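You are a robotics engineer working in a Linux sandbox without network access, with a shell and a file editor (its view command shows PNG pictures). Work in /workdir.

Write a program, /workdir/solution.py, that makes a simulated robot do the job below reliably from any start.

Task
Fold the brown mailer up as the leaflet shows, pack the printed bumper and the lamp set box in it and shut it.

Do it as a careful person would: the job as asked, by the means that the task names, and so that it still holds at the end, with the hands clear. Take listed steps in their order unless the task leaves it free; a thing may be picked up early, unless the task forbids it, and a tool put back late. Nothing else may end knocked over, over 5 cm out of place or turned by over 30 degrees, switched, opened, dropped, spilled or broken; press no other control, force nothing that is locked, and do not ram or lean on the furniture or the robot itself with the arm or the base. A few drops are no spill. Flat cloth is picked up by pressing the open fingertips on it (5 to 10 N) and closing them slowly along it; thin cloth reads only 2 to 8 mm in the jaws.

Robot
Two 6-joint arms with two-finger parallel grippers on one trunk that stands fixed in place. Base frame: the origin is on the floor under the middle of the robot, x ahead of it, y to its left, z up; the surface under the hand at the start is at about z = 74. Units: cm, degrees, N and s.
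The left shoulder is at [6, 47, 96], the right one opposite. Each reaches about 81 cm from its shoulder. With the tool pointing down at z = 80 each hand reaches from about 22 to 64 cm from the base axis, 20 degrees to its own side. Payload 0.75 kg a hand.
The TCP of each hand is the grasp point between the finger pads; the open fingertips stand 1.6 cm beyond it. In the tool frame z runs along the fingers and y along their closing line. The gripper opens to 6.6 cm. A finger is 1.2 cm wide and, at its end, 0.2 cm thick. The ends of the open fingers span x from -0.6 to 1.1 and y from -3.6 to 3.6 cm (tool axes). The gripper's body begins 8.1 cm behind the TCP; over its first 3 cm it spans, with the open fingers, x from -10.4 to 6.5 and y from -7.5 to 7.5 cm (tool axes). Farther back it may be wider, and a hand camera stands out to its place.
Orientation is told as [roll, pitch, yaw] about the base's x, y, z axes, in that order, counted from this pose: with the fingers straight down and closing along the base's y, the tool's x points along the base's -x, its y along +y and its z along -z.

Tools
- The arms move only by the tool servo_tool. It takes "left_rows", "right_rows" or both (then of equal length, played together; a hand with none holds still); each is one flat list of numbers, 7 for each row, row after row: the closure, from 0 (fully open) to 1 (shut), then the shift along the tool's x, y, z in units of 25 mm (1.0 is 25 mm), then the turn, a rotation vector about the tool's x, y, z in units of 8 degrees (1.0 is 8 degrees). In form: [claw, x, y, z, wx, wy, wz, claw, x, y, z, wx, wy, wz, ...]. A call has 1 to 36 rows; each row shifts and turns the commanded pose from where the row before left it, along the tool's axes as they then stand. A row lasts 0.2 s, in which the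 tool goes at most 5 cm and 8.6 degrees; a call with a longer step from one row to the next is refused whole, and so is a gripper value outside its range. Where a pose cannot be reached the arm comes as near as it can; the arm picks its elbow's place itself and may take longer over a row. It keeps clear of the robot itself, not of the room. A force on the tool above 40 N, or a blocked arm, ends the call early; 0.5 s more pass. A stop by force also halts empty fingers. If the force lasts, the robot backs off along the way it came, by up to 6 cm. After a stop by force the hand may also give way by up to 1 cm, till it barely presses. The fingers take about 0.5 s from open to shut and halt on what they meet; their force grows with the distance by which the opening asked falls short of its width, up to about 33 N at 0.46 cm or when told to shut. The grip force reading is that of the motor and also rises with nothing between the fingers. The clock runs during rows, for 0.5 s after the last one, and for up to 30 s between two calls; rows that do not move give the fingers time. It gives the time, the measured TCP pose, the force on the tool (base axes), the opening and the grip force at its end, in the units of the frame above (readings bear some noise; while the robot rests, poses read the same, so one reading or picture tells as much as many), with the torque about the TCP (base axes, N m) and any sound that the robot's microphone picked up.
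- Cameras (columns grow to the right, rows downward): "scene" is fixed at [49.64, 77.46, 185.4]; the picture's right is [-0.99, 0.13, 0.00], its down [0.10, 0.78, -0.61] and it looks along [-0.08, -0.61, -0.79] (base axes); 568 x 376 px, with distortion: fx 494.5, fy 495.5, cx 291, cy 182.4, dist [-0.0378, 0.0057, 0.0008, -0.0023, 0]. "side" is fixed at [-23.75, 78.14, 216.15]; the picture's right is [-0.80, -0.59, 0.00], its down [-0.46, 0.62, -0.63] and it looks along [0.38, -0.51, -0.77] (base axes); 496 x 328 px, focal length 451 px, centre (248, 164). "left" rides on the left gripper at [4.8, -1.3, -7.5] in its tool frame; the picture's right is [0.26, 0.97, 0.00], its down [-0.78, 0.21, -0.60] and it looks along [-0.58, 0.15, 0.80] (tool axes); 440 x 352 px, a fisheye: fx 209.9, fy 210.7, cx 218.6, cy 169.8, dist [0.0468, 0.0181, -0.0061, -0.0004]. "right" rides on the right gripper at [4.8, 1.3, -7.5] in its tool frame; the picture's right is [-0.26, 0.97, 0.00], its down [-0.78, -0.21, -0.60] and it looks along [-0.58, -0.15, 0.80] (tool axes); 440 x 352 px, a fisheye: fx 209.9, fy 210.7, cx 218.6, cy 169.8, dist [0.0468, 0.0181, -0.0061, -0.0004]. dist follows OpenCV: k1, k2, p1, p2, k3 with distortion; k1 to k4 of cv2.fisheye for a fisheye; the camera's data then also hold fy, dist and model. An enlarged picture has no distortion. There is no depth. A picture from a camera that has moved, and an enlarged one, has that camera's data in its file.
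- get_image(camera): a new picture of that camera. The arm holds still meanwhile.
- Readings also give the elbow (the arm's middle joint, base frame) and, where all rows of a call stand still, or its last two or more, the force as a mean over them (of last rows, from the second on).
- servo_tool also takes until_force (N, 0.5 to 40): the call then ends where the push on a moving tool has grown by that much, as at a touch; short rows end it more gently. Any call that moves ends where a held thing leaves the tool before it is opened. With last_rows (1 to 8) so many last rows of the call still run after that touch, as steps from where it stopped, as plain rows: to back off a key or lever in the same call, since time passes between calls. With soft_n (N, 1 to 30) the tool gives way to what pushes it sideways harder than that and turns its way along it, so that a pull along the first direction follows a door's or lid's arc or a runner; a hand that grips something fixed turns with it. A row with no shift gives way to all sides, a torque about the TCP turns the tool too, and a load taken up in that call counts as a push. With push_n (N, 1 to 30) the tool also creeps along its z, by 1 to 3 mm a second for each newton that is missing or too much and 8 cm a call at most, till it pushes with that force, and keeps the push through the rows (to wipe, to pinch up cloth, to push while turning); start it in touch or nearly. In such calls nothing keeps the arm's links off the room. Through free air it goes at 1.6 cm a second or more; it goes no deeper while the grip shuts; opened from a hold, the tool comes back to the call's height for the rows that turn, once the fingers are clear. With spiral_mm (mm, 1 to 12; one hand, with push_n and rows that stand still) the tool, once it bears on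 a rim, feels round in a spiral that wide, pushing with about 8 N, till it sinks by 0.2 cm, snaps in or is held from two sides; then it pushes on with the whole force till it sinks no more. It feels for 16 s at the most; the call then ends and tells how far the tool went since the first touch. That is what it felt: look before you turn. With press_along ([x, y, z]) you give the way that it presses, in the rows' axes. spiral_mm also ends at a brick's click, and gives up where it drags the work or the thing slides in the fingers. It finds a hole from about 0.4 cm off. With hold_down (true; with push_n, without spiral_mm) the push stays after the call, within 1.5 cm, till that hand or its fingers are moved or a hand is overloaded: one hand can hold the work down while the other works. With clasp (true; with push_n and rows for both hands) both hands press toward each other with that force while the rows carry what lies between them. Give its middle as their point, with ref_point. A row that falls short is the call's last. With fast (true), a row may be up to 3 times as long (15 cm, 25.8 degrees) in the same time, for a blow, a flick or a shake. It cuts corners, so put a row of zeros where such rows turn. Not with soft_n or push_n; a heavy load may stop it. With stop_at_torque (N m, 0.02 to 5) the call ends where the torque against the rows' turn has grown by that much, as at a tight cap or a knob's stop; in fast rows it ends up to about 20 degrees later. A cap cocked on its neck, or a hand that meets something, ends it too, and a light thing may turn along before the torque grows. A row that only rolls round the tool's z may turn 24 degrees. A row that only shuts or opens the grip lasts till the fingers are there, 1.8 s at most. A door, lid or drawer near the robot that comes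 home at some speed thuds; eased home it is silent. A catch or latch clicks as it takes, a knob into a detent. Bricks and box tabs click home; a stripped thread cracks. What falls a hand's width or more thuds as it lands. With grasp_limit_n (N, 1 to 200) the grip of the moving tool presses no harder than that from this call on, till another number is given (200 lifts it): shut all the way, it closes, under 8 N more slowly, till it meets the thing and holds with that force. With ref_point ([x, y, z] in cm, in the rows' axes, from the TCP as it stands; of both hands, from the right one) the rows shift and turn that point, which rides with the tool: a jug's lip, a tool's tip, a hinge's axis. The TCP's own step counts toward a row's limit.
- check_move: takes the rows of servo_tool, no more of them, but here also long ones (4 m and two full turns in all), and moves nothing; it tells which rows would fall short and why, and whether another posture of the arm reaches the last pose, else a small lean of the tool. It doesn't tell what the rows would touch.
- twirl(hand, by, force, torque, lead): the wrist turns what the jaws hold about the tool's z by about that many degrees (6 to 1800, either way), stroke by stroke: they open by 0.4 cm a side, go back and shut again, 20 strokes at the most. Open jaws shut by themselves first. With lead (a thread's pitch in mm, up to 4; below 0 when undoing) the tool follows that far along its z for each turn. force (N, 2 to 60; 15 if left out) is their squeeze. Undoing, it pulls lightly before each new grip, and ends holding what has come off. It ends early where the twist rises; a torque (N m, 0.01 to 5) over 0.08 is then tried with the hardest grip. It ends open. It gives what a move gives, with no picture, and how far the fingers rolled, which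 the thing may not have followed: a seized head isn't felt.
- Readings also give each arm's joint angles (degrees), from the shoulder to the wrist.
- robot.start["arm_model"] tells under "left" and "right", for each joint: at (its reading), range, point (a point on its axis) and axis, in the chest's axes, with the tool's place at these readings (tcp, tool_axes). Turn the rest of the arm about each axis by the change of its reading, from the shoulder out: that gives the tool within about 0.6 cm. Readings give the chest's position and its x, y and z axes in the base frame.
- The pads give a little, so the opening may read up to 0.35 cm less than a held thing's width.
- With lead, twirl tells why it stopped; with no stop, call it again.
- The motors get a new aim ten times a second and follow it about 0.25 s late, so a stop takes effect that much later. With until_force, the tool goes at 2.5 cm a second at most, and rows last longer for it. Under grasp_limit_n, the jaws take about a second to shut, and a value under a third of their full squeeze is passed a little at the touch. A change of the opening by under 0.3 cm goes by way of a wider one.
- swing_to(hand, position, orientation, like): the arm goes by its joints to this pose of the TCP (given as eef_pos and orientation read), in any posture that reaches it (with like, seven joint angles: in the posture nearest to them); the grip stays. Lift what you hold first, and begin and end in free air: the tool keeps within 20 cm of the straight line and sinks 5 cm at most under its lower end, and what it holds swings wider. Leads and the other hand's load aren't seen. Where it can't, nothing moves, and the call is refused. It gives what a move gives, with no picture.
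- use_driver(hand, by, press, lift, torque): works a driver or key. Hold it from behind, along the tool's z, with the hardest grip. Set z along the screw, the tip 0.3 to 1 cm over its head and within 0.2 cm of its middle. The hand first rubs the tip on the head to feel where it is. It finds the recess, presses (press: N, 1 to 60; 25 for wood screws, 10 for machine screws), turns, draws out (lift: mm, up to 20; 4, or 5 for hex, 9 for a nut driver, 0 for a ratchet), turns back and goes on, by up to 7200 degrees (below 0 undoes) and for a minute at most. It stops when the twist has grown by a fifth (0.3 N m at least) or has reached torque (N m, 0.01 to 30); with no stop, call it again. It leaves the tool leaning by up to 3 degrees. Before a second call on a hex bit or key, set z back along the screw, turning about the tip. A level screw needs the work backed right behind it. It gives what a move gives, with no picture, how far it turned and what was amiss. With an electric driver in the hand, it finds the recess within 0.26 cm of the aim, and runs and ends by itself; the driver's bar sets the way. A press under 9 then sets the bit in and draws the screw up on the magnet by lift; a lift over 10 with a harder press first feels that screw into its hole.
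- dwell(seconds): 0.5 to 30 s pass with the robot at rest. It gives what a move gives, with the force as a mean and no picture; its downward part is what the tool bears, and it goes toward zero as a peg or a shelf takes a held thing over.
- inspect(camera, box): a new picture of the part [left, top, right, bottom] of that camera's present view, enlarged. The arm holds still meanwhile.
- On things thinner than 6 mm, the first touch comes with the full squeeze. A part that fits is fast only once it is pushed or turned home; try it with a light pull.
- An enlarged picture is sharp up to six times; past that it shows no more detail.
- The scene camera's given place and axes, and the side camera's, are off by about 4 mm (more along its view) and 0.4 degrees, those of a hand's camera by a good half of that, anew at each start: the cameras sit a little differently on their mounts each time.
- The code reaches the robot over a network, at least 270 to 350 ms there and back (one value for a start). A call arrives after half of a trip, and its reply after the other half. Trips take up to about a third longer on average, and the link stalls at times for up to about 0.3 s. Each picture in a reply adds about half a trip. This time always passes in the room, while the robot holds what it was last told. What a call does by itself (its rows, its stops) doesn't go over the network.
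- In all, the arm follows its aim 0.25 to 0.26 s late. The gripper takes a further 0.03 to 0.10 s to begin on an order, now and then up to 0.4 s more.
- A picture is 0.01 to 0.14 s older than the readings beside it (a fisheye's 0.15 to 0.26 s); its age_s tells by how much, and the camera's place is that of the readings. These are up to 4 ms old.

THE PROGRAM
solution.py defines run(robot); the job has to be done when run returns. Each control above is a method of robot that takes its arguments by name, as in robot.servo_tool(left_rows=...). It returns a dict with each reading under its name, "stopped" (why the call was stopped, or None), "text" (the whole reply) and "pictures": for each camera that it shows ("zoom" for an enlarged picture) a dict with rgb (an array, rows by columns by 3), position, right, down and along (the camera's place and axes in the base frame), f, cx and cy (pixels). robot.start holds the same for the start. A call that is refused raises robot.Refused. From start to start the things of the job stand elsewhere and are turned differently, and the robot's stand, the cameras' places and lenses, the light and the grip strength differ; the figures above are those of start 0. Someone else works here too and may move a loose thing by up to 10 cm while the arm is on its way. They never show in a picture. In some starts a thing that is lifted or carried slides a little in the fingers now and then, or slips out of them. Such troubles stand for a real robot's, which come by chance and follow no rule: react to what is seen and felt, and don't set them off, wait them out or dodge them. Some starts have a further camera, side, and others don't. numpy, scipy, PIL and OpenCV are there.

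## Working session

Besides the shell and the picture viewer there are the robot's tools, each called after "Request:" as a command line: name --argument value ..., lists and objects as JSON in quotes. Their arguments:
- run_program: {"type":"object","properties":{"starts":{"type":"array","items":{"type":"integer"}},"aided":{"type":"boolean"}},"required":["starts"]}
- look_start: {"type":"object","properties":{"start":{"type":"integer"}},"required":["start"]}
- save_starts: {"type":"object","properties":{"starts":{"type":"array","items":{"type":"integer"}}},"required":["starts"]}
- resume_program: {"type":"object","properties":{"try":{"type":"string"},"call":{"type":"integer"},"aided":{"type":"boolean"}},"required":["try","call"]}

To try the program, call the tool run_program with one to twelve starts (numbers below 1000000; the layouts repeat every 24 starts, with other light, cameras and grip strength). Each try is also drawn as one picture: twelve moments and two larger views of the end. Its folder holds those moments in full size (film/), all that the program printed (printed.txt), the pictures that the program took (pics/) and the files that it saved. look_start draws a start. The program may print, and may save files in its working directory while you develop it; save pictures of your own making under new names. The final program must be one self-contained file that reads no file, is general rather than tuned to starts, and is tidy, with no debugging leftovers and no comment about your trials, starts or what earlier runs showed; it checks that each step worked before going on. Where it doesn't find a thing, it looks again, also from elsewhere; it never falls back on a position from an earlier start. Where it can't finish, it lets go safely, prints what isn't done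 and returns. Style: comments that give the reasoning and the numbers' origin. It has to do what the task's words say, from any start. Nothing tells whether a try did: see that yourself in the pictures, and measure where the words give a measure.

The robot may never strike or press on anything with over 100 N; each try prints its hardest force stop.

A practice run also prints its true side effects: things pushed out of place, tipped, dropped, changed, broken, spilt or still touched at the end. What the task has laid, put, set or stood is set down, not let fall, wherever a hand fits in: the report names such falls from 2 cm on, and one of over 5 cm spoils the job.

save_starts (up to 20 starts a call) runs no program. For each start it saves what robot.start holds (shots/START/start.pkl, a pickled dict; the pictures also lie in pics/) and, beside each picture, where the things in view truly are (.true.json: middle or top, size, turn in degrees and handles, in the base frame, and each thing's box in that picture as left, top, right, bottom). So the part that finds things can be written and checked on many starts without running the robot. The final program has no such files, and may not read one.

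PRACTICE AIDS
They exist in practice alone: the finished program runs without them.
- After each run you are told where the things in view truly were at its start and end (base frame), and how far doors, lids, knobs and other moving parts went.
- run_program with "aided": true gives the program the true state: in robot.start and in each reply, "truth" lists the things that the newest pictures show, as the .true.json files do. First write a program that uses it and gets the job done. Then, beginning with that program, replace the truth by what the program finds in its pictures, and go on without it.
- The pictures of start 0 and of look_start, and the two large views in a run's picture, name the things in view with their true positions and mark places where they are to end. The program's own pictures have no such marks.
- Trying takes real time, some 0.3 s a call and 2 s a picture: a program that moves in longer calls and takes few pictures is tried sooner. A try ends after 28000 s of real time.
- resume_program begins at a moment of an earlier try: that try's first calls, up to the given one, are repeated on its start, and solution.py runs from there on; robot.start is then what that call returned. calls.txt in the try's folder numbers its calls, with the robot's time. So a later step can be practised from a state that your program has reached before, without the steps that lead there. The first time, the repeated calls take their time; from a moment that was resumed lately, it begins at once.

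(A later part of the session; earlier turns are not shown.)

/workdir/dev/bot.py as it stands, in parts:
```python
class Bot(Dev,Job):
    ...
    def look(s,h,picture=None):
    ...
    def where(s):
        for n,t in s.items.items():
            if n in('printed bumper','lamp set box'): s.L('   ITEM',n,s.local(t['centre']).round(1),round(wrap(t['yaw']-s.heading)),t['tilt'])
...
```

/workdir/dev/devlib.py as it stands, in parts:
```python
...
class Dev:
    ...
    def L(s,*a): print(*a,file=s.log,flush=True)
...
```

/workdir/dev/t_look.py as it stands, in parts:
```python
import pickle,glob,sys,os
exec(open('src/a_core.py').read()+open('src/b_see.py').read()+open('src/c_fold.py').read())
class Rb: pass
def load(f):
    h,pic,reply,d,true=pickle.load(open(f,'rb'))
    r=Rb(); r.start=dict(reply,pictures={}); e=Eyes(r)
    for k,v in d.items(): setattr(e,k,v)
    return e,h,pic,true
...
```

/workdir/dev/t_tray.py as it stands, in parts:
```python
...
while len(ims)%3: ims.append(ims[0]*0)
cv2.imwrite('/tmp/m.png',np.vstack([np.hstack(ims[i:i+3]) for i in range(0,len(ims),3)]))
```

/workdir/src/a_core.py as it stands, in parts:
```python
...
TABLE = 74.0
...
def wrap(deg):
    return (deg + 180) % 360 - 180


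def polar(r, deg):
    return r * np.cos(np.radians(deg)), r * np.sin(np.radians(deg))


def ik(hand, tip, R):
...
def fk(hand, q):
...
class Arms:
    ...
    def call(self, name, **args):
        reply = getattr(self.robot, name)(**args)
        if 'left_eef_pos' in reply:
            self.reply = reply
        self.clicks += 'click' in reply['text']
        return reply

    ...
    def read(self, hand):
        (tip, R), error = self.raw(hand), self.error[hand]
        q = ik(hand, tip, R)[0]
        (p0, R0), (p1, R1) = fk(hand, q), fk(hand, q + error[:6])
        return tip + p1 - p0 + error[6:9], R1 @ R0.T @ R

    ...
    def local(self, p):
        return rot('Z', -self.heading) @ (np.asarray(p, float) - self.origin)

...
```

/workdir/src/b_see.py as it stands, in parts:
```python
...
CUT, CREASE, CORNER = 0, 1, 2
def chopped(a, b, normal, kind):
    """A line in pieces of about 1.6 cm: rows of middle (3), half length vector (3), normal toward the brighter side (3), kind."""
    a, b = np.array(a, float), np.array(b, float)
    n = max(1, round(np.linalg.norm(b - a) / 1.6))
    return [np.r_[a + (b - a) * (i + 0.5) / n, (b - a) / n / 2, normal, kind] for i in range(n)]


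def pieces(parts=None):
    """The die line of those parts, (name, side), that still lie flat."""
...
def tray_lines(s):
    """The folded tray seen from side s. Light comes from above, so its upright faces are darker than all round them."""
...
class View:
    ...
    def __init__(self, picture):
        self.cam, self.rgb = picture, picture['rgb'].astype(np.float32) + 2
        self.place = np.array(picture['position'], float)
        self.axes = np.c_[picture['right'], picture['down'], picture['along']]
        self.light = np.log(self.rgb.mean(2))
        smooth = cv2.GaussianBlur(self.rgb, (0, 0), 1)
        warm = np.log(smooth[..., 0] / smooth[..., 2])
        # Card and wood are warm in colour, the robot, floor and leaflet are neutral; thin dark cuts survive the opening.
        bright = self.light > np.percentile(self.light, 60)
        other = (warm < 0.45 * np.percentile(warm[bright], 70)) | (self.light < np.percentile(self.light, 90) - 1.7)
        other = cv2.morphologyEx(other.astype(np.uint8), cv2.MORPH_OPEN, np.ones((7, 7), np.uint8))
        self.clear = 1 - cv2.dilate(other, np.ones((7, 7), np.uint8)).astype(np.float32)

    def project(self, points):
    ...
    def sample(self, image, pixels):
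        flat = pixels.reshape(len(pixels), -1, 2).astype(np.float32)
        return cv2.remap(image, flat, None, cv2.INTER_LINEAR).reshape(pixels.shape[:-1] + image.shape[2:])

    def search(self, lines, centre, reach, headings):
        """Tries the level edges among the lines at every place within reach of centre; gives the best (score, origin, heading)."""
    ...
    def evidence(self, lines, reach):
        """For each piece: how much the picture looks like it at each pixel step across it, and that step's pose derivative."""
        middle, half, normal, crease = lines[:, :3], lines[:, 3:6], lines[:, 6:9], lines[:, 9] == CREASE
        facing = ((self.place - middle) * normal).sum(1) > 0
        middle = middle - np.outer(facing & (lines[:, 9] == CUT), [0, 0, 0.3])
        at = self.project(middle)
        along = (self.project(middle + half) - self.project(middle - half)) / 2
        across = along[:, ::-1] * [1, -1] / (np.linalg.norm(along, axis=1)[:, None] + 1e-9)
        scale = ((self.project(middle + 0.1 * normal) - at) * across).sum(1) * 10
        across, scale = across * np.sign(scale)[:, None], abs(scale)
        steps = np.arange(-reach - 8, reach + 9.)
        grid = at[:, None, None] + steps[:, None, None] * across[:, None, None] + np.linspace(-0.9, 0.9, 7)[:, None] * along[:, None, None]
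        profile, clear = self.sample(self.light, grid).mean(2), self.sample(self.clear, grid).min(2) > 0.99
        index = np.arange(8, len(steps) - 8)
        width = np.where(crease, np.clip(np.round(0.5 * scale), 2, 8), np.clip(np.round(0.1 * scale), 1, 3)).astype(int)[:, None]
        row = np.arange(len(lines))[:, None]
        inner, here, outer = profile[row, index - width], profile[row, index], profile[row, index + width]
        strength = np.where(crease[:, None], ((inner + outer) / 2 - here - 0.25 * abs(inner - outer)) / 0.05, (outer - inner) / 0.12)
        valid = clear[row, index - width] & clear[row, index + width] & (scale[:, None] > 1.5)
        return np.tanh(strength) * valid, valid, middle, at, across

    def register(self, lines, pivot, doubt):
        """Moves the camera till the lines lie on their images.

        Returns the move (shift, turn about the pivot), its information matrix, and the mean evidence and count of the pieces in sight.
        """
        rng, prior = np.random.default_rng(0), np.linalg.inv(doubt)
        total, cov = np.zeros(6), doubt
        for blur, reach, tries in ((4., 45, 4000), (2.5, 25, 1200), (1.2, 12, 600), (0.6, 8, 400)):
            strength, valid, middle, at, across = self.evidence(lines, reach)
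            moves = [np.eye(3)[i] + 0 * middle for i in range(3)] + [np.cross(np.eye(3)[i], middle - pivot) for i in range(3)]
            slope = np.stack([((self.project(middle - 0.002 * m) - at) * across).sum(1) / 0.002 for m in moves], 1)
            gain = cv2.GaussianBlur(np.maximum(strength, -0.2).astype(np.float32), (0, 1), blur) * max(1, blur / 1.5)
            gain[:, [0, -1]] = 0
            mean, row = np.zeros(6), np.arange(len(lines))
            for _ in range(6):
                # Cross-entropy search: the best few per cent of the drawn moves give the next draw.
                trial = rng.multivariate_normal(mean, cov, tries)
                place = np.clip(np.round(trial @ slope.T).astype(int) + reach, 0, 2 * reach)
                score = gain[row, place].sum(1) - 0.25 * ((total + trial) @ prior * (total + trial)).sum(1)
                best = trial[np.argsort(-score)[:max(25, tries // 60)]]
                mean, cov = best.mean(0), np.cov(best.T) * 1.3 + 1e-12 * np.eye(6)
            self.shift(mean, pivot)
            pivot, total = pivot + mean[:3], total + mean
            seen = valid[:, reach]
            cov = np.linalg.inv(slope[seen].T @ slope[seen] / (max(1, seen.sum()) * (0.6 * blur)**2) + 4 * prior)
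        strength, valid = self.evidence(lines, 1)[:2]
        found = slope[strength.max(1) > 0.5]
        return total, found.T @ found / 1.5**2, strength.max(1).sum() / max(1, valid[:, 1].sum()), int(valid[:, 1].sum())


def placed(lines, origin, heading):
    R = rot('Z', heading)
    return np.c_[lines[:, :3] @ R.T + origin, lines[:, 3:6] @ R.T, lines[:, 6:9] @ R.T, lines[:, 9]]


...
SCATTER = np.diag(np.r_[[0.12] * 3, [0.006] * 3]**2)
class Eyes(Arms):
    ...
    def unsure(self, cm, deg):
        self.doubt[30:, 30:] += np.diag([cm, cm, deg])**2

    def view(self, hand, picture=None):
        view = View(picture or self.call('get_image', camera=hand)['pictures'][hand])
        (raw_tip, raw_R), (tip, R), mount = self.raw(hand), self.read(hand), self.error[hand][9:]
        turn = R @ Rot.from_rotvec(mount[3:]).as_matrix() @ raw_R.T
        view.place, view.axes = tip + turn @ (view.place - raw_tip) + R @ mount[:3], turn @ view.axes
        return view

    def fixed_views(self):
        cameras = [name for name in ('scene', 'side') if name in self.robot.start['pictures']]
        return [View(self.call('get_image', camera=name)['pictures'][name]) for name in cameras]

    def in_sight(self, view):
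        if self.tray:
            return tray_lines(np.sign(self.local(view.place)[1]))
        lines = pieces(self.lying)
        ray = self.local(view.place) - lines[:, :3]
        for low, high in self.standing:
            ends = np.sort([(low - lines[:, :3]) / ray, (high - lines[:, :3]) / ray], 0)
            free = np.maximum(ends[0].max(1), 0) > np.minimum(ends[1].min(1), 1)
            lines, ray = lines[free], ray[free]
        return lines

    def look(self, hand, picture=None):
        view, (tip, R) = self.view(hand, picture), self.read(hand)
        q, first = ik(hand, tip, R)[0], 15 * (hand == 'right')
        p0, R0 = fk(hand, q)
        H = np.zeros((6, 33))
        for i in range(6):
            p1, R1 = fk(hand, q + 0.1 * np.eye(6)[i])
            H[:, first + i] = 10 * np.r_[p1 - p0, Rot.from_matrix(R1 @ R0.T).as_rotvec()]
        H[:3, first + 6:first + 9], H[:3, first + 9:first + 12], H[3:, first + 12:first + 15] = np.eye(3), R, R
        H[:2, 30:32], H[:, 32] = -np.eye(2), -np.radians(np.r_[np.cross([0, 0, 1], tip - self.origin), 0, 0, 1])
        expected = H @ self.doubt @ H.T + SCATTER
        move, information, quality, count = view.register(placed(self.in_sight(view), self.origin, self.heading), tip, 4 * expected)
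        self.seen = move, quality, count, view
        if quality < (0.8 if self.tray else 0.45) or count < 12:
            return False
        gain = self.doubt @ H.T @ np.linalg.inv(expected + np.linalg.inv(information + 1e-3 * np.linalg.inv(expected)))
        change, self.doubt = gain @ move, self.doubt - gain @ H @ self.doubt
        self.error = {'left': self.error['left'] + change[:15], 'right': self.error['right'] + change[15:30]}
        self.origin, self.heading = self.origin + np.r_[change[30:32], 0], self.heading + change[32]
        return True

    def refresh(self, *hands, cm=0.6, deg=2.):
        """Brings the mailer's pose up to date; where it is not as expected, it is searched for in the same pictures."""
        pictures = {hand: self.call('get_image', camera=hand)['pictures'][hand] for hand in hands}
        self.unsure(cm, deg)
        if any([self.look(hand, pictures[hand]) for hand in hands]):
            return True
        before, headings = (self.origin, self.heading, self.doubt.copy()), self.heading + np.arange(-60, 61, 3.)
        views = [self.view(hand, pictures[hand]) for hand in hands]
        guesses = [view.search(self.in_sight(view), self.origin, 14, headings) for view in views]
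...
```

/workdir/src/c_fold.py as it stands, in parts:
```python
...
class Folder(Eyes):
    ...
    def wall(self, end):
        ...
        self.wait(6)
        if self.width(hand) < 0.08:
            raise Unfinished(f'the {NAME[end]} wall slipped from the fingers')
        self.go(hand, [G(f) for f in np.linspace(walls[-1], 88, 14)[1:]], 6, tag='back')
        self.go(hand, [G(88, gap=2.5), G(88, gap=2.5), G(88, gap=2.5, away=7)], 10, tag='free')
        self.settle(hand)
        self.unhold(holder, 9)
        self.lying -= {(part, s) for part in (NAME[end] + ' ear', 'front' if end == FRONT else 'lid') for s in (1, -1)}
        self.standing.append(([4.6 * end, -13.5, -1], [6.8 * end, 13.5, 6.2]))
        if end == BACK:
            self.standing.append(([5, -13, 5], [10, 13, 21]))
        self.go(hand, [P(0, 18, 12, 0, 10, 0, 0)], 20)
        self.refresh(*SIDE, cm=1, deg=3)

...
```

```bash
cd /workdir; cp src/b_see.py old/b_see_066.py; cp src/c_fold.py old/c_fold_066.py; cp src/d_shut.py old/d_shut_066.py; python3 - <<'E'
s=open('src/b_see.py').read()
s=s.replace("""        warm = np.log(smooth[..., 0] / smooth[..., 2])
""","""        warm = np.log(smooth[..., 0] / smooth[..., 2])
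        self.red = (np.log(smooth[..., 0] / smooth[..., 1]) - 0.4 * np.log(smooth[..., 1] / smooth[..., 2]))
""")
s=s.replace("""        strength = np.where(crease[:, None], ((inner + outer) / 2 - here - 0.25 * abs(inner - outer)) / 0.05, (outer - inner) / 0.12)
""","""        red = cv2.blur(self.sample(self.red, grid).mean(2), (3, 1))
        step = (outer - inner) / 0.12 + (red[:, index - 3] - red[:, index + 3]) * KR
        strength = np.where(crease[:, None], ((inner + outer) / 2 - here - 0.25 * abs(inner - outer)) / 0.05, step)
""")
s=s.replace("""        lines = pieces(self.lying)
""","""        lines = pieces(self.lying)
        if len(self.standing) > 1 and WL:
            s = np.sign(self.local(view.place)[1])
            lines = np.r_[lines[lines[:, 1] * s > 0], [row for x in (5, -5) for row in chopped([x, -6 * s, 0.3], [x, 8.3 * s, 0.3], [-x / 5, 0, 0], CORNER)]]
""")
s=s.replace("ray = self.local(view.place) - lines[:, :3]","ray = self.local(view.place) - lines[:, :3]")
s=s.replace("self.standing.append","self.standing.append")
s="\nimport os\nKR=float(os.environ.get('KR',30)); WL=int(os.environ.get('WL',1))\n"+s
s=s.replace("""            free = np.maximum(ends[0].max(1), 0) > np.minimum(ends[1].min(1), 1)
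""","""            free = np.maximum(ends[0].max(1), 0.06 * (lines[:, 9] == CORNER)) > np.minimum(ends[1].min(1), 1)
            free |= (lines[:, 9] == CORNER) & (high[1] > 12)
""")
open('src/b_see.py','w').write(s)
E
for k in "0 1" "30 0" "30 1" "60 1"; do set -- $k; echo KR $1 WL $2; KR=$1 WL=$2 python3 dev/t_look.py two 0.5 2; done
```

```text
KR 0 WL 1
066_start3/look148r.pkl True 0.79 36 [-0.6 -1.   0.2]
066_start3/look166l.pkl True 0.78 35 [-0.2 -0.9  0.3]
46 bad 2.0 notok 0 mean [-0.02 -0.23  0.06] rms [0.22 0.4  0.5 ] q [0.6  0.65 0.75 0.82]
KR 30 WL 0
066_start3/look156l.pkl True 0.56 44 [ 1.1 -0.8  4.6]
066_start3/look166l.pkl True 0.73 43 [-0.2 -0.9  0.2]
066_start3/look179l.pkl True 0.82 43 [-0.3 -0.9 -0.2]
066_start78/look145l.pkl True 0.50 46 [ 2.  -0.3  6.2]
46 bad 4.0 notok 0 mean [ 0.09 -0.17  0.24] rms [0.4  0.41 1.26] q [0.5  0.63 0.71 0.79]
KR 30 WL 1
066_start3/look148r.pkl True 0.80 36 [-0.6 -0.8  0.2]
066_start3/look156l.pkl True 0.90 43 [-0.4 -0.8 -0.4]
066_start3/look166l.pkl True 0.89 35 [-0.2 -0.9  0.5]
066_start3/look179l.pkl True 0.84 27 [-0.2 -0.9 -0. ]
46 bad 4.0 notok 0 mean [-0.   -0.21  0.04] rms [0.22 0.39 0.48] q [0.63 0.68 0.83 0.89]
KR 60 WL 1
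066_start3/look166l.pkl True 0.93 35 [-0.1 -0.9  0.6]
46 bad 1.0 notok 0 mean [ 0.02 -0.25  0.08] rms [0.22 0.41 0.55] q [0.67 0.74 0.86 0.91]
```

```bash
cd /workdir; export KR=45; for m in flat one half tray; do echo $m; python3 dev/t_look.py $m 0.5 2 | tail -4; done; echo; python3 dev/t_look.py two 1.2 5
cat > /tmp/w.py <<'E'
import sys; sys.argv=['x']; exec(open('dev/t_look.py').read().split("if __name__")[0])
rng=np.random.default_rng(0); Q={}
for f in sorted(glob.glob('runs/066_*/look*[lr].pkl')):
    e,h,pic,true=load(f)
    m='tray' if e.tray else ['flat','one','two'][min(2,len(e.standing))]
    if true is None or m=='flat' and rng.random()<.6: continue
    for k in range(2):
        e,h,pic,true=load(f); a=rng.uniform(0,360)
        e.origin=np.r_[true[0][:2]+polar(rng.uniform(4,10),a),TABLE]; e.heading=true[1]+rng.normal(0,15); e.unsure(.8,2.5)
        e.look(h,pic); _,q,n,v=e.seen; er=np.linalg.norm(e.local(true[0])[:2])
        if er>2 and n>=12: Q.setdefault(m,[]).append((round(q,2),n))
for m in Q: print(m,len(Q[m]),sorted(Q[m])[-8:])
E
python3 /tmp/w.py
```

```text
flat
066_start5/look009r.pkl True 0.83 93 [-1.2  0.4  1.1]
066_start9/look029l.pkl True 0.73 104 [-0.8 -0.6  0.9]
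066_start9/look029r.pkl True 0.85 103 [-0.8 -0.6  0.7]
166 bad 13.0 notok 0 mean [-0.12 -0.13  0.17] rms [0.39 0.37 0.69] q [0.64 0.73 0.82 0.89]
one
066_start3/look121l.pkl True 0.83 80 [-0.5 -0.8  1. ]
066_start3/look133l.pkl True 0.91 49 [-0.6 -0.7  0.7]
32 bad 2.0 notok 0 mean [-0.04 -0.2   0.24] rms [0.23 0.32 0.58] q [0.68 0.77 0.84 0.91]
half
10 bad 0.0 notok 0 mean [ 0.06 -0.31 -0.18] rms [0.22 0.4  0.62] q [0.81 0.81 0.84 0.86]
tray
066_start9/look368l.pkl True 1.00 29 [ 0.2 -0.3  2.8]
44 bad 1.0 notok 0 mean [-0.1  -0.17  0.21] rms [0.3  0.26 1.16] q [0.94 0.97 1.   1.  ]

066_start3/look148r.pkl True 0.78 36 [-0.6 -0.7  0.1]
066_start3/look156l.pkl True 0.90 43 [-0.3 -1.  -0.1]
066_start3/look166l.pkl True 0.91 35 [-0.1 -0.9  0.7]
066_start3/look179l.pkl True 0.87 27 [-0.  -0.9  0.1]
066_start5/look154l.pkl True 0.48 38 [-0.2 -3.9  1.1]
066_start9/look144l.pkl True 0.89 42 [-0.4 -1.2  0.2]
46 bad 6.0 notok 0 mean [ 0.   -0.33  0.12] rms [0.24 0.74 0.6 ] q [0.48 0.73 0.85 0.9 ]
flat 114 [(np.float64(0.53), 86), (np.float64(0.71), 93), (np.float64(0.73), 143), (np.float64(0.78), 118), (np.float64(0.8), 122), (np.float64(0.85), 76), (np.float64(0.89), 108), (np.float64(0.89), 108)]
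one 49 [(np.float64(0.43), 38), (np.float64(0.55), 73), (np.float64(0.59), 33), (np.float64(0.62), 95), (np.float64(0.73), 77), (np.float64(0.74), 73), (np.float64(0.84), 75), (np.float64(0.86), 92)]
two 109 [(np.float64(0.73), 34), (np.float64(0.73), 34), (np.float64(0.74), 35), (np.float64(0.77), 34), (np.float64(0.81), 38), (np.float64(0.82), 31), (np.float64(0.83), 30), (np.float64(0.91), 41)]
tray 48 [(np.float64(0.8), 19), (np.float64(0.8), 30), (np.float64(0.81), 24), (np.float64(0.98), 29), (np.float64(0.98), 32), (np.float64(1.0), 28), (np.float64(1.0), 32), (np.float64(1.03), 29)]
```

```bash
cd /workdir; python3 - <<'E'
s=open('src/b_see.py').read()
s=s.replace("\nimport os\nKR=float(os.environ.get('KR',30)); WL=int(os.environ.get('WL',1))\n","")
s=s.replace("* KR","* 45").replace(" and WL:",":")
a=s.index("    def in_sight"); 
s=s[:a]+'''    def in_sight(self, view):
        """The mailer's lines that this camera should see, as far as it has been folded."""
        eye = self.local(view.place)
        s = np.sign(eye[1])
        if self.tray:
            return tray_lines(s)
        lines = pieces(self.lying)
        for low, high in self.standing:
            ray = eye - lines[:, :3]
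            ends = np.sort([(low - lines[:, :3]) / ray, (high - lines[:, :3]) / ray], 0)
            lines = lines[np.maximum(ends[0].max(1), 0) > np.minimum(ends[1].min(1), 1)]
        if len(self.standing) < 2:
            return lines
        # With both walls up, their dark feet tell more than the far flap, which the other hand hides.
        ends = (-6, 8.3) if len(self.standing) == 2 else (-5, 2)
        feet = [row for end in (1, -1) for row in chopped([5 * end, ends[0] * s, 0.3], [5 * end, ends[1] * s, 0.3], [-end, 0, 0], CORNER)]
        return np.r_[lines[lines[:, 1] * s > 0], feet]

    def match(self, hand, picture):
        """Fits the mailer to a hand's picture: (quality, count of lines, the camera's move, its information, its derivative by the unknowns)."""
        view, (tip, R) = self.view(hand, picture), self.read(hand)
        q, first = ik(hand, tip, R)[0], 15 * (hand == 'right')
        p0, R0 = fk(hand, q)
        H = np.zeros((6, 33))
        for i in range(6):
            p1, R1 = fk(hand, q + 0.1 * np.eye(6)[i])
            H[:, first + i] = 10 * np.r_[p1 - p0, Rot.from_matrix(R1 @ R0.T).as_rotvec()]
        H[:3, first + 6:first + 9], H[:3, first + 9:first + 12], H[3:, first + 12:first + 15] = np.eye(3), R, R
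        H[:2, 30:32], H[:, 32] = -np.eye(2), -np.radians(np.r_[np.cross([0, 0, 1], tip - self.origin), 0, 0, 1])
        lines = placed(self.in_sight(view), self.origin, self.heading)
        move, information, quality, count = view.register(lines, tip, 4 * (H @ self.doubt @ H.T + SCATTER))
        self.seen = move, quality, count, view
        return quality, count, move, information, H

    def look(self, hand, picture):
        quality, count, move, information, H = self.match(hand, picture)
        if quality < (0.85 if self.tray else 0.6) or count < 15:
            return False
        expected = H @ self.doubt @ H.T + SCATTER
        blur = SCATTER + np.linalg.inv(information + 1e-3 * np.linalg.inv(expected))
        # A change far beyond the doubt means that the mailer has moved, not that the arm has changed.
        if move @ np.linalg.solve(expected + blur, move) > 20:
            self.unsure(4, 10)
        gain = self.doubt @ H.T @ np.linalg.inv(H @ self.doubt @ H.T + blur)
        change, self.doubt = gain @ move, self.doubt - gain @ H @ self.doubt
        self.error = {'left': self.error['left'] + change[:15], 'right': self.error['right'] + change[15:30]}
        self.origin, self.heading = self.origin + np.r_[change[30:32], 0], self.heading + change[32]
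        return True

    def adopt(self, guesses, pictures):
        """Takes that one of the guessed poses (origin, heading) which the hands' pictures bear out best, if any."""
        before = self.origin, self.heading, self.doubt.copy()
        self.unsure(1.5, 4)

        def support(guess):
            self.origin, self.heading = guess
            return sum(max(0, quality - 0.45) * count for quality, count, *_ in (self.match(*pair) for pair in pictures.items()))
        self.origin, self.heading = max(guesses, key=support)
        if any([self.look(*pair) for pair in pictures.items()]):
            return True
        self.origin, self.heading, self.doubt = before
        return False

    def pictures(self, *hands):
        return {hand: self.call('get_image', camera=hand)['pictures'][hand] for hand in hands}

    def refresh(self, *hands, cm=0.6, deg=2.):
        """Brings the mailer's pose up to date; where it is not as expected, it is searched for within 14 cm."""
        pictures = self.pictures(*hands)
        self.unsure(cm, deg)
        if any([self.look(*pair) for pair in pictures.items()]):
            return True
        views = [self.view(*pair) for pair in pictures.items()] + self.fixed_views()
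        guesses = [view.search(self.in_sight(view), self.origin, 14, self.heading + np.arange(-45, 46, 3.))[1:] for view in views]
        return self.adopt(guesses + [(self.origin, self.heading)], pictures)
'''
open('src/b_see.py','w').write(s)
E
python3 dev/t_look.py two 1.2 5; sed -i 's/(round(q,2),n)/(round(float(q),2),n)/' /tmp/w.py; python3 /tmp/w.py
```

```text
066_start3/look148l.pkl True 0.85 33 [-0.4 -0.8 -0.5]
066_start3/look156l.pkl True 0.87 33 [-0.4 -0.9 -0.1]
066_start3/look179l.pkl True 0.82 29 [ 0.  -0.9  0.3]
066_start78/look137r.pkl False 0.59 29 [ 0.6 -1.2 11.3]
066_start9/look144l.pkl True 0.65 32 [-0.4 -0.7  6.9]
066_start9/look154l.pkl False 0.31 31 [-0.4 -3.1  5. ]
46 bad 6.0 notok 2 mean [ 0.02 -0.25  0.24] rms [0.25 0.43 1.17] q [0.31 0.65 0.82 0.88]
flat 114 [(0.53, 86), (0.71, 93), (0.73, 143), (0.78, 118), (0.8, 114), (0.8, 122), (0.85, 76), (0.89, 108)]
one 49 [(0.43, 38), (0.55, 73), (0.59, 33), (0.62, 95), (0.73, 77), (0.74, 73), (0.84, 75), (0.86, 92)]
two 104 [(0.64, 23), (0.65, 27), (0.69, 33), (0.7, 23), (0.72, 24), (0.73, 25), (0.79, 23), (0.79, 23)]
tray 46 [(0.78, 32), (0.79, 24), (0.8, 19), (0.8, 30), (0.81, 24), (0.98, 32), (1.0, 32), (1.03, 29)]
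```

```bash
cd /workdir; cat > /tmp/w.py <<'E'
import sys; sys.argv=['x']; exec(open('dev/t_look.py').read().split("if __name__")[0])
rng=np.random.default_rng(0); ims=[]
for f in sorted(glob.glob('runs/066_*/look*[lr].pkl')):
    e,h,pic,true=load(f)
    m='tray' if e.tray else ['flat','one','two'][min(2,len(e.standing))]
    if true is None or m=='flat' and rng.random()<.6 or true[2]>3: continue
    for k in range(2):
        e,h,pic,true=load(f); a=rng.uniform(0,360)
        e.origin=np.r_[true[0][:2]+polar(rng.uniform(4,10),a),TABLE]; e.heading=true[1]+rng.normal(0,15); e.unsure(.8,2.5)
        e0=np.r_[e.local(true[0])[:2],wrap(true[1]-e.heading)]; L=placed(e.in_sight(e.view(h,pic)),e.origin,e.heading)
        ok=e.look(h,pic); mv,q,n,v=e.seen; er=np.r_[e.local(true[0])[:2],wrap(true[1]-e.heading)]
        if ok and (np.hypot(*er[:2])>1.5 or abs(er[2])>4):
            print(m,f[9:],f'{q:.2f}',n,e0.round(1),er.round(1),mv[:3].round(1),np.degrees(mv[3:]).round(1))
            im=v.cam['rgb'][:,:,::-1].copy()
            for p in v.project(L[:,:3]): cv2.circle(im,(int(p[0]),int(p[1])),1,(0,0,255),-1)
            cv2.putText(im,f'{m} {q:.2f}',(5,20),0,.6,(0,255,255),2); ims.append(im)
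ims=[i for i in ims][:12]; ims+=[ims[0]*0]*(-len(ims)%4)
cv2.imwrite('/tmp/m.png',np.vstack([np.hstack(ims[i:i+4]) for i in range(0,len(ims),4)]))
E
python3 /tmp/w.py
```

```text
flat start1/look009l.pkl 0.80 114 [  2.6   9.1 -19.6] [ 2.7 -0.9  0.7] [-2.  -8.7 -0.1] [ 0.   0.9 21.4]
flat start1/look070l.pkl 0.87 111 [ 9.3 -2.1 10.7] [1.  1.3 0.2] [-6.2  4.6 -0.2] [ -0.5   0.1 -10.6]
two start1/look193r.pkl 0.79 27 [  7.4   1.1 -20.8] [ 0.9 -1.2 -0.2] [-0.8 -0.3 -0.2] [-0.3  0.3 20.8]
flat start15/look059l.pkl 0.86 75 [  0.8   7.9 -12.8] [ 1.9  0.  -0.5] [-7.4 -6.4 -0.1] [-0.3  0.1 12.4]
flat start15/look083l.pkl 0.85 76 [ -2.1   9.7 -15.6] [ 2.3  0.7 -0. ] [ 1.8 -9.6 -0. ] [ 0.2  0.2 15.6]
two start15/look177l.pkl 0.62 33 [ 5.  -2.1 14.5] [-0.8 -5.4 -0.1] [-1.2 -3.3  0.5] [ -0.3   0.3 -14.7]
two start15/look185l.pkl 0.79 23 [ -6.1  -6.7 -10.8] [-0.2 -5.2  0. ] [ 2.2  1.6 -0.1] [ 0.2 -0.2 10.9]
two start15/look185l.pkl 0.72 24 [ 6.3 -2.6 16.3] [-0.2 -5.1  1.3] [-1.4 -2.1  0.1] [ -0.2   0.1 -15. ]
two start15/look226r.pkl 0.79 31 [-8.3 -0.6 20.1] [-0.4 -1.6 -0.6] [ 1.1 -0.6 -0. ] [ -0.3  -0.3 -20.8]
tray start15/look337l.pkl 0.99 26 [-1.5  7.  17.1] [-0.4 -0.4  5.7] [ 4.  -7.4  0.2] [ -0.4  -0.2 -11.5]
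tray start15/look352l.pkl 0.97 32 [ 2.5 -4.7 14.1] [ 1.7 -0.3  3.6] [ 3.1  4.5 -0. ] [  0.   -0.1 -10.5]
tray start15/look352r.pkl 0.98 32 [  5.    5.2 -16.2] [ 2.3 -0.1 -6. ] [ 1.2 -5.7 -0.1] [-0.1 -0.3 10. ]
tray start15/look360r.pkl 1.04 25 [  4.3   4.5 -16.2] [ 1.8 -0.1 -3.1] [ 2.3 -5.   0. ] [ 0.3 -0.2 13.2]
tray start15/look389l.pkl 0.99 32 [-3.4  6.8 13.4] [-0.7 -0.7  4.1] [ 5.5 -7.7  0.1] [-0.2 -0.1 -9.4]
tray start15/look389r.pkl 0.99 32 [ 0.2 -4.4 15.7] [0.1 0.2 4.8] [-3.5  4.7  0.1] [  0.2   0.3 -10.9]
tray start15/look438l.pkl 0.98 30 [ 4.   6.4 16.2] [-0.4  0.3  5.7] [-1.2 -5.9  0. ] [ -0.   -0.3 -10.6]
flat start19/look027l.pkl 0.80 122 [-3.5 -9.1 20.1] [ 3.3 -1.7  0.3] [10.4 -5.  -0.5] [  2.9  -0.8 -22.5]
flat start20/look009l.pkl 0.78 118 [-3.1 -4.9 10.6] [-1.2 -1.9 -0.8] [4.8 4.2 0.1] [  2.9  -2.7 -14.2]
flat start3/look018r.pkl 0.89 108 [  2.4  -6.7 -11.1] [-1.7 -1.9  0.9] [-5.1  3.   0.3] [ 3.2 -0.  12.2]
flat start3/look034r.pkl 0.71 93 [-2.2 -8.9 -4.2] [-1.6 -2.1  2.3] [0.4 6.1 0.2] [1.1 0.7 6.8]
one start3/look110l.pkl 0.85 92 [  1.3   4.5 -13.6] [ 1.  -1.4  0.1] [-4.3 -6.3 -0.2] [-0.1 -0.2 13.8]
one start3/look117l.pkl 0.74 73 [ -2.6   9.  -18.4] [ 2.2  0.6 -0.1] [ 2.4 -8.1 -0.1] [-0.2  0.4 18.4]
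tray start3/look304l.pkl 1.00 31 [ -6.2   1.9 -13.8] [-0.9  0.2 -5. ] [ 2.4 -1.3  0.1] [-0.4  0.1  8.9]
tray start3/look319l.pkl 0.90 32 [ -7.6   4.6 -27.8] [-0.4  1.2 -6. ] [ 0.5 -2.7  0.2] [-0.5  0.3 22. ]
tray start3/look337r.pkl 0.96 30 [-5.4  1.9 10.4] [-1.3 -0.9  3.2] [ 1.6 -3.1 -0. ] [ 0.   0.  -7.4]
tray start3/look356l.pkl 1.03 29 [ -3.8  -4.4 -20.6] [-2.4 -0.8 -3.9] [-4.9  4.1  0.1] [-0.4  0.1 16.8]
tray start3/look374l.pkl 1.00 28 [ -4.6  -1.9 -17. ] [-1.7 -0.3 -5.4] [-1.4  1.9  0. ] [-0.1  0.2 11.7]
tray start3/look394l.pkl 1.00 28 [ -5.6   2.7 -15.1] [-1.1  0.1 -5.7] [ 1.5 -1.9  0. ] [-0.2  0.1  9.6]
flat start5/look009l.pkl 0.85 107 [ 5.8 -4.6  9.6] [1.6 0.5 2.5] [-1.8  5.6 -0.6] [-2.   1.9 -7.3]
flat start5/look033l.pkl 0.80 123 [ -7.3   1.3 -16.7] [-0.3  1.8  0.7] [3.2 0.3 0.1] [-0.3 -0.4 17.4]
flat start5/look045r.pkl 0.73 143 [-0.   8.3 12.6] [-1.6  1.2  0.6] [-4.8 -7.1  0.2] [ -0.3  -0.2 -12.1]
one start5/look086l.pkl 0.86 92 [-5.6  1.4 18.3] [-0.8 -2.3  0.7] [10.2 -3.8 -0.3] [ -0.2  -0.2 -17.6]
one start5/look086r.pkl 0.75 84 [ 5.1  3.5 10.2] [-0.3  1.5  0.2] [-8.7 -1.9  0.1] [ -0.2  -0.2 -10. ]
two start5/look118l.pkl 0.69 33 [ -4.   -4.2 -12. ] [ 0.1 -5.6  0.8] [ 0.1 -1.4  0.7] [ 0.3 -0.2 13.1]
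two start5/look126l.pkl 0.73 25 [ 4.7 -5.8  0.4] [ 0.4 -5.9  2.7] [-5.   0.1  0. ] [-0.4 -0.   2.2]
two start5/look175r.pkl 0.70 23 [2.2 5.8 4.2] [0.2 6.3 0.7] [-3.4  0.4 -0.1] [ 0.3  0.1 -3.9]
flat start78/look009l.pkl 0.84 95 [ 3.5 -4.4 17.4] [ 1.7 -0.5  2.4] [ 2.4  3.8 -0.6] [  1.1  -1.3 -17.4]
one start78/look099l.pkl 0.73 77 [-5.4  2.4 21.1] [-1.5 -2.7  1. ] [10.1 -5.8  0. ] [  0.1  -0.6 -20. ]
one start78/look099l.pkl 0.84 75 [-3.7 -6.4 19.3] [ 1.6 -3.3 -0.5] [11.8  3.  -0.3] [  0.1  -0.  -19.8]
one start78/look099r.pkl 0.62 95 [-4.  -7.9 10.2] [ 0.6 -2.3  1.4] [2.1 4.3 0.1] [ 2.   0.5 -8. ]
two start78/look145l.pkl 0.61 33 [  0.9   7.5 -10.1] [ 0.4  6.  -2.4] [-3.1 -1.5  0.1] [-0.4  0.1  7.9]
two start78/look186r.pkl 0.64 23 [ -1.2   6.6 -14.2] [-3.5  6.1  1.4] [ 3.3 -0.7  0. ] [-0.3  0.1 15.6]
two start78/look254l.pkl 0.61 18 [  2.7  -7.2 -10.7] [ 3.  -6.3 -9.2] [-0.4  1.   0.1] [-0.1 -0.   1.6]
tray start78/look299l.pkl 1.00 29 [-4.2  2.8 14.5] [-0.5 -1.5  1.8] [ 7.8 -4.5  0.2] [ -0.2  -0.4 -12.7]
tray start78/look314l.pkl 0.93 32 [ -5.1  -2.9 -19.5] [-1.4  0.2 -4.5] [-1.5  3.6  0.1] [-0.4  0.1 15. ]
tray start78/look322r.pkl 0.98 29 [  4.1   0.9 -24.9] [ 1.6 -0.  -6.6] [ 3.8 -1.4 -0. ] [ 0.4 -0.4 18.2]
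tray start78/look332r.pkl 0.95 26 [ -3.1  -3.3 -11.1] [ 0.3  0.3 -5. ] [5.  3.9 0. ] [ 0.4 -0.1  6. ]
tray start78/look351r.pkl 0.98 32 [-8.7 -0.9 15.6] [-1.  -1.1  5.1] [ 4.1 -0.8 -0. ] [  0.1  -0.  -10.9]
tray start78/look394l.pkl 1.00 28 [  0.2   4.9 -16.8] [ 0.3 -0.4 -4.7] [-3.4 -5.4  0.1] [-0.4  0.2 12.1]
two start9/look136l.pkl 0.65 27 [ -0.6  -4.8 -12.4] [-0.2 -6.3 -2.3] [-2.7 -1.3  0.1] [-0.4 -0.1 10.4]
two start9/look144l.pkl 0.79 23 [ 3.8 -7.  -3. ] [-0.2 -6.1 -2.5] [-4.3  1.   0.4] [-0.6 -0.   0.7]
tray start9/look293l.pkl 0.99 31 [ -7.7   3.2 -21.9] [-0.5  1.1 -6.1] [ 2.3 -1.4  0.2] [-0.1  0.4 15.9]
tray start9/look308l.pkl 0.91 32 [ -4.7   3.7 -14. ] [-0.   0.5 -4.1] [ 1.5 -2.9  0.2] [-0.3  0.2  9.9]
tray start9/look316r.pkl 0.99 31 [-6.5 -5.5 18.1] [ 0.2 -1.6  3.8] [2.2 3.7 0.1] [  0.1   0.2 -14.5]
tray start9/look316r.pkl 0.99 27 [ -1.6   3.7 -15.9] [ 1.3  0.5 -6. ] [ 6.7 -2.9 -0.1] [ 0.1 -0.1  9.9]
tray start9/look345l.pkl 1.00 32 [ -0.5  -4.3 -29.7] [-2.1 -2.8 -5.3] [-10.6   1.6   0. ] [ 0.   0.3 24.6]
```

```bash
cd /workdir; python3 - <<'E'
s=open('src/b_see.py').read()
s=s.replace("""        return np.tanh(strength) * valid, valid, middle, at, across
""","""        # A strong edge saturates the tanh over several pixels; its share of the nearby peak keeps it sharp.
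        share = np.clip(strength / np.maximum(cv2.dilate(strength, np.ones((1, 9))), 1), 0.3, 1)
        return np.tanh(strength) * np.where(cv2.dilate(strength, np.ones((1, 9))) > 1, share, 1) * valid, valid, middle, at, across
""")
s=s.replace("strength, valid = self.evidence(lines, 1)[:2]","strength, valid = (table[:, 3:-3] for table in self.evidence(lines, 4)[:2])")
a=s.index("    def look("); b=s.index("    def adopt")
s=s[:a]+'''    def look(self, hand, picture):
        for _ in range(3):
            quality, count, move, information, H = self.match(hand, picture)
            if quality < (0.7 if self.tray else 0.55) or count < 15:
                return False
            expected = H @ self.doubt @ H.T + SCATTER
            blur = SCATTER + np.linalg.inv(information + 1e-3 * np.linalg.inv(expected))
            # A change far beyond the doubt means that the mailer has moved, not that the arm has changed; it is then fitted anew.
            moved = move @ np.linalg.solve(expected + blur, move) > 12
            if moved:
                self.unsure(4, 10)
            gain = self.doubt @ H.T @ np.linalg.inv(H @ self.doubt @ H.T + blur)
            change, self.doubt = gain @ move, self.doubt - gain @ H @ self.doubt
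            self.error = {'left': self.error['left'] + change[:15], 'right': self.error['right'] + change[15:30]}
            self.origin, self.heading = self.origin + np.r_[change[30:32], 0], self.heading + change[32]
            if not moved:
                break
            self.unsure(1.5, 5)
        return True

'''+s[b:]
open('src/b_see.py','w').write(s)
E
for m in flat one two half tray; do echo $m; python3 dev/t_look.py $m 0.5 2 | tail -3; done; python3 /tmp/w.py | cut -c1-90
```

```text
flat
066_start9/look029r.pkl True 0.85 103 [-0.8 -0.6  0.9]
066_start9/look036r.pkl True 0.82 86 [-0.  -0.9  1.2]
166 bad 15.0 notok 0 mean [-0.1  -0.13  0.17] rms [0.39 0.37 0.67] q [0.61 0.73 0.79 0.87]
one
066_start3/look121l.pkl True 0.80 80 [-0.5 -0.9  1.1]
066_start3/look133l.pkl True 0.86 50 [-0.5 -0.8  0.7]
32 bad 2.0 notok 0 mean [-0.04 -0.21  0.21] rms [0.24 0.33 0.56] q [0.67 0.75 0.81 0.86]
two
066_start15/look177r.pkl False 0.49 27 [ 0.1 -0.7 -2. ]
066_start3/look156l.pkl True 0.84 33 [-0.3 -0.9 -0.1]
46 bad 2.0 notok 1 mean [ 0.03 -0.24  0.08] rms [0.25 0.38 0.46] q [0.49 0.66 0.74 0.83]
half
10 bad 0.0 notok 0 mean [ 0.09 -0.3  -0.04] rms [0.22 0.39 0.39] q [0.7  0.74 0.77 0.79]
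tray
44 bad 0.0 notok 0 mean [-0.07 -0.21  0.1 ] rms [0.27 0.29 0.81] q [0.94 0.96 0.99 1.  ]
flat start20/look009l.pkl 0.78 118 [-3.1 -4.9 10.6] [-1.2 -1.8 -1. ] [4.9 4.2 0. ] [  2.8 
two start5/look118l.pkl 0.57 33 [ -4.   -4.2 -12. ] [ 0.  -5.7  1.2] [-0.3 -0.5  0.4] [ 0.
two start5/look126l.pkl 0.69 25 [ 4.7 -5.8  0.4] [ 0.3 -5.7  2.1] [0.  0.3 0.1] [-0.4 -0.3
two start5/look175r.pkl 0.69 23 [2.2 5.8 4.2] [0.2 6.3 0.8] [-3.5  0.4  0. ] [ 0.1  0.1 -3
tray start78/look299l.pkl 0.76 19 [  6.    6.6 -27. ] [  9.1  -1.7 -19.8] [4.3 0.9 0.1] [-
two start9/look136l.pkl 0.64 27 [ -0.6  -4.8 -12.4] [-0.2 -6.4 -2. ] [-2.8 -1.3  0. ] [-0.
two start9/look144l.pkl 0.71 24 [ 3.8 -7.  -3. ] [ 0.2 -6.6  2.8] [-5.6  0.8  0.2] [-0.7  
```

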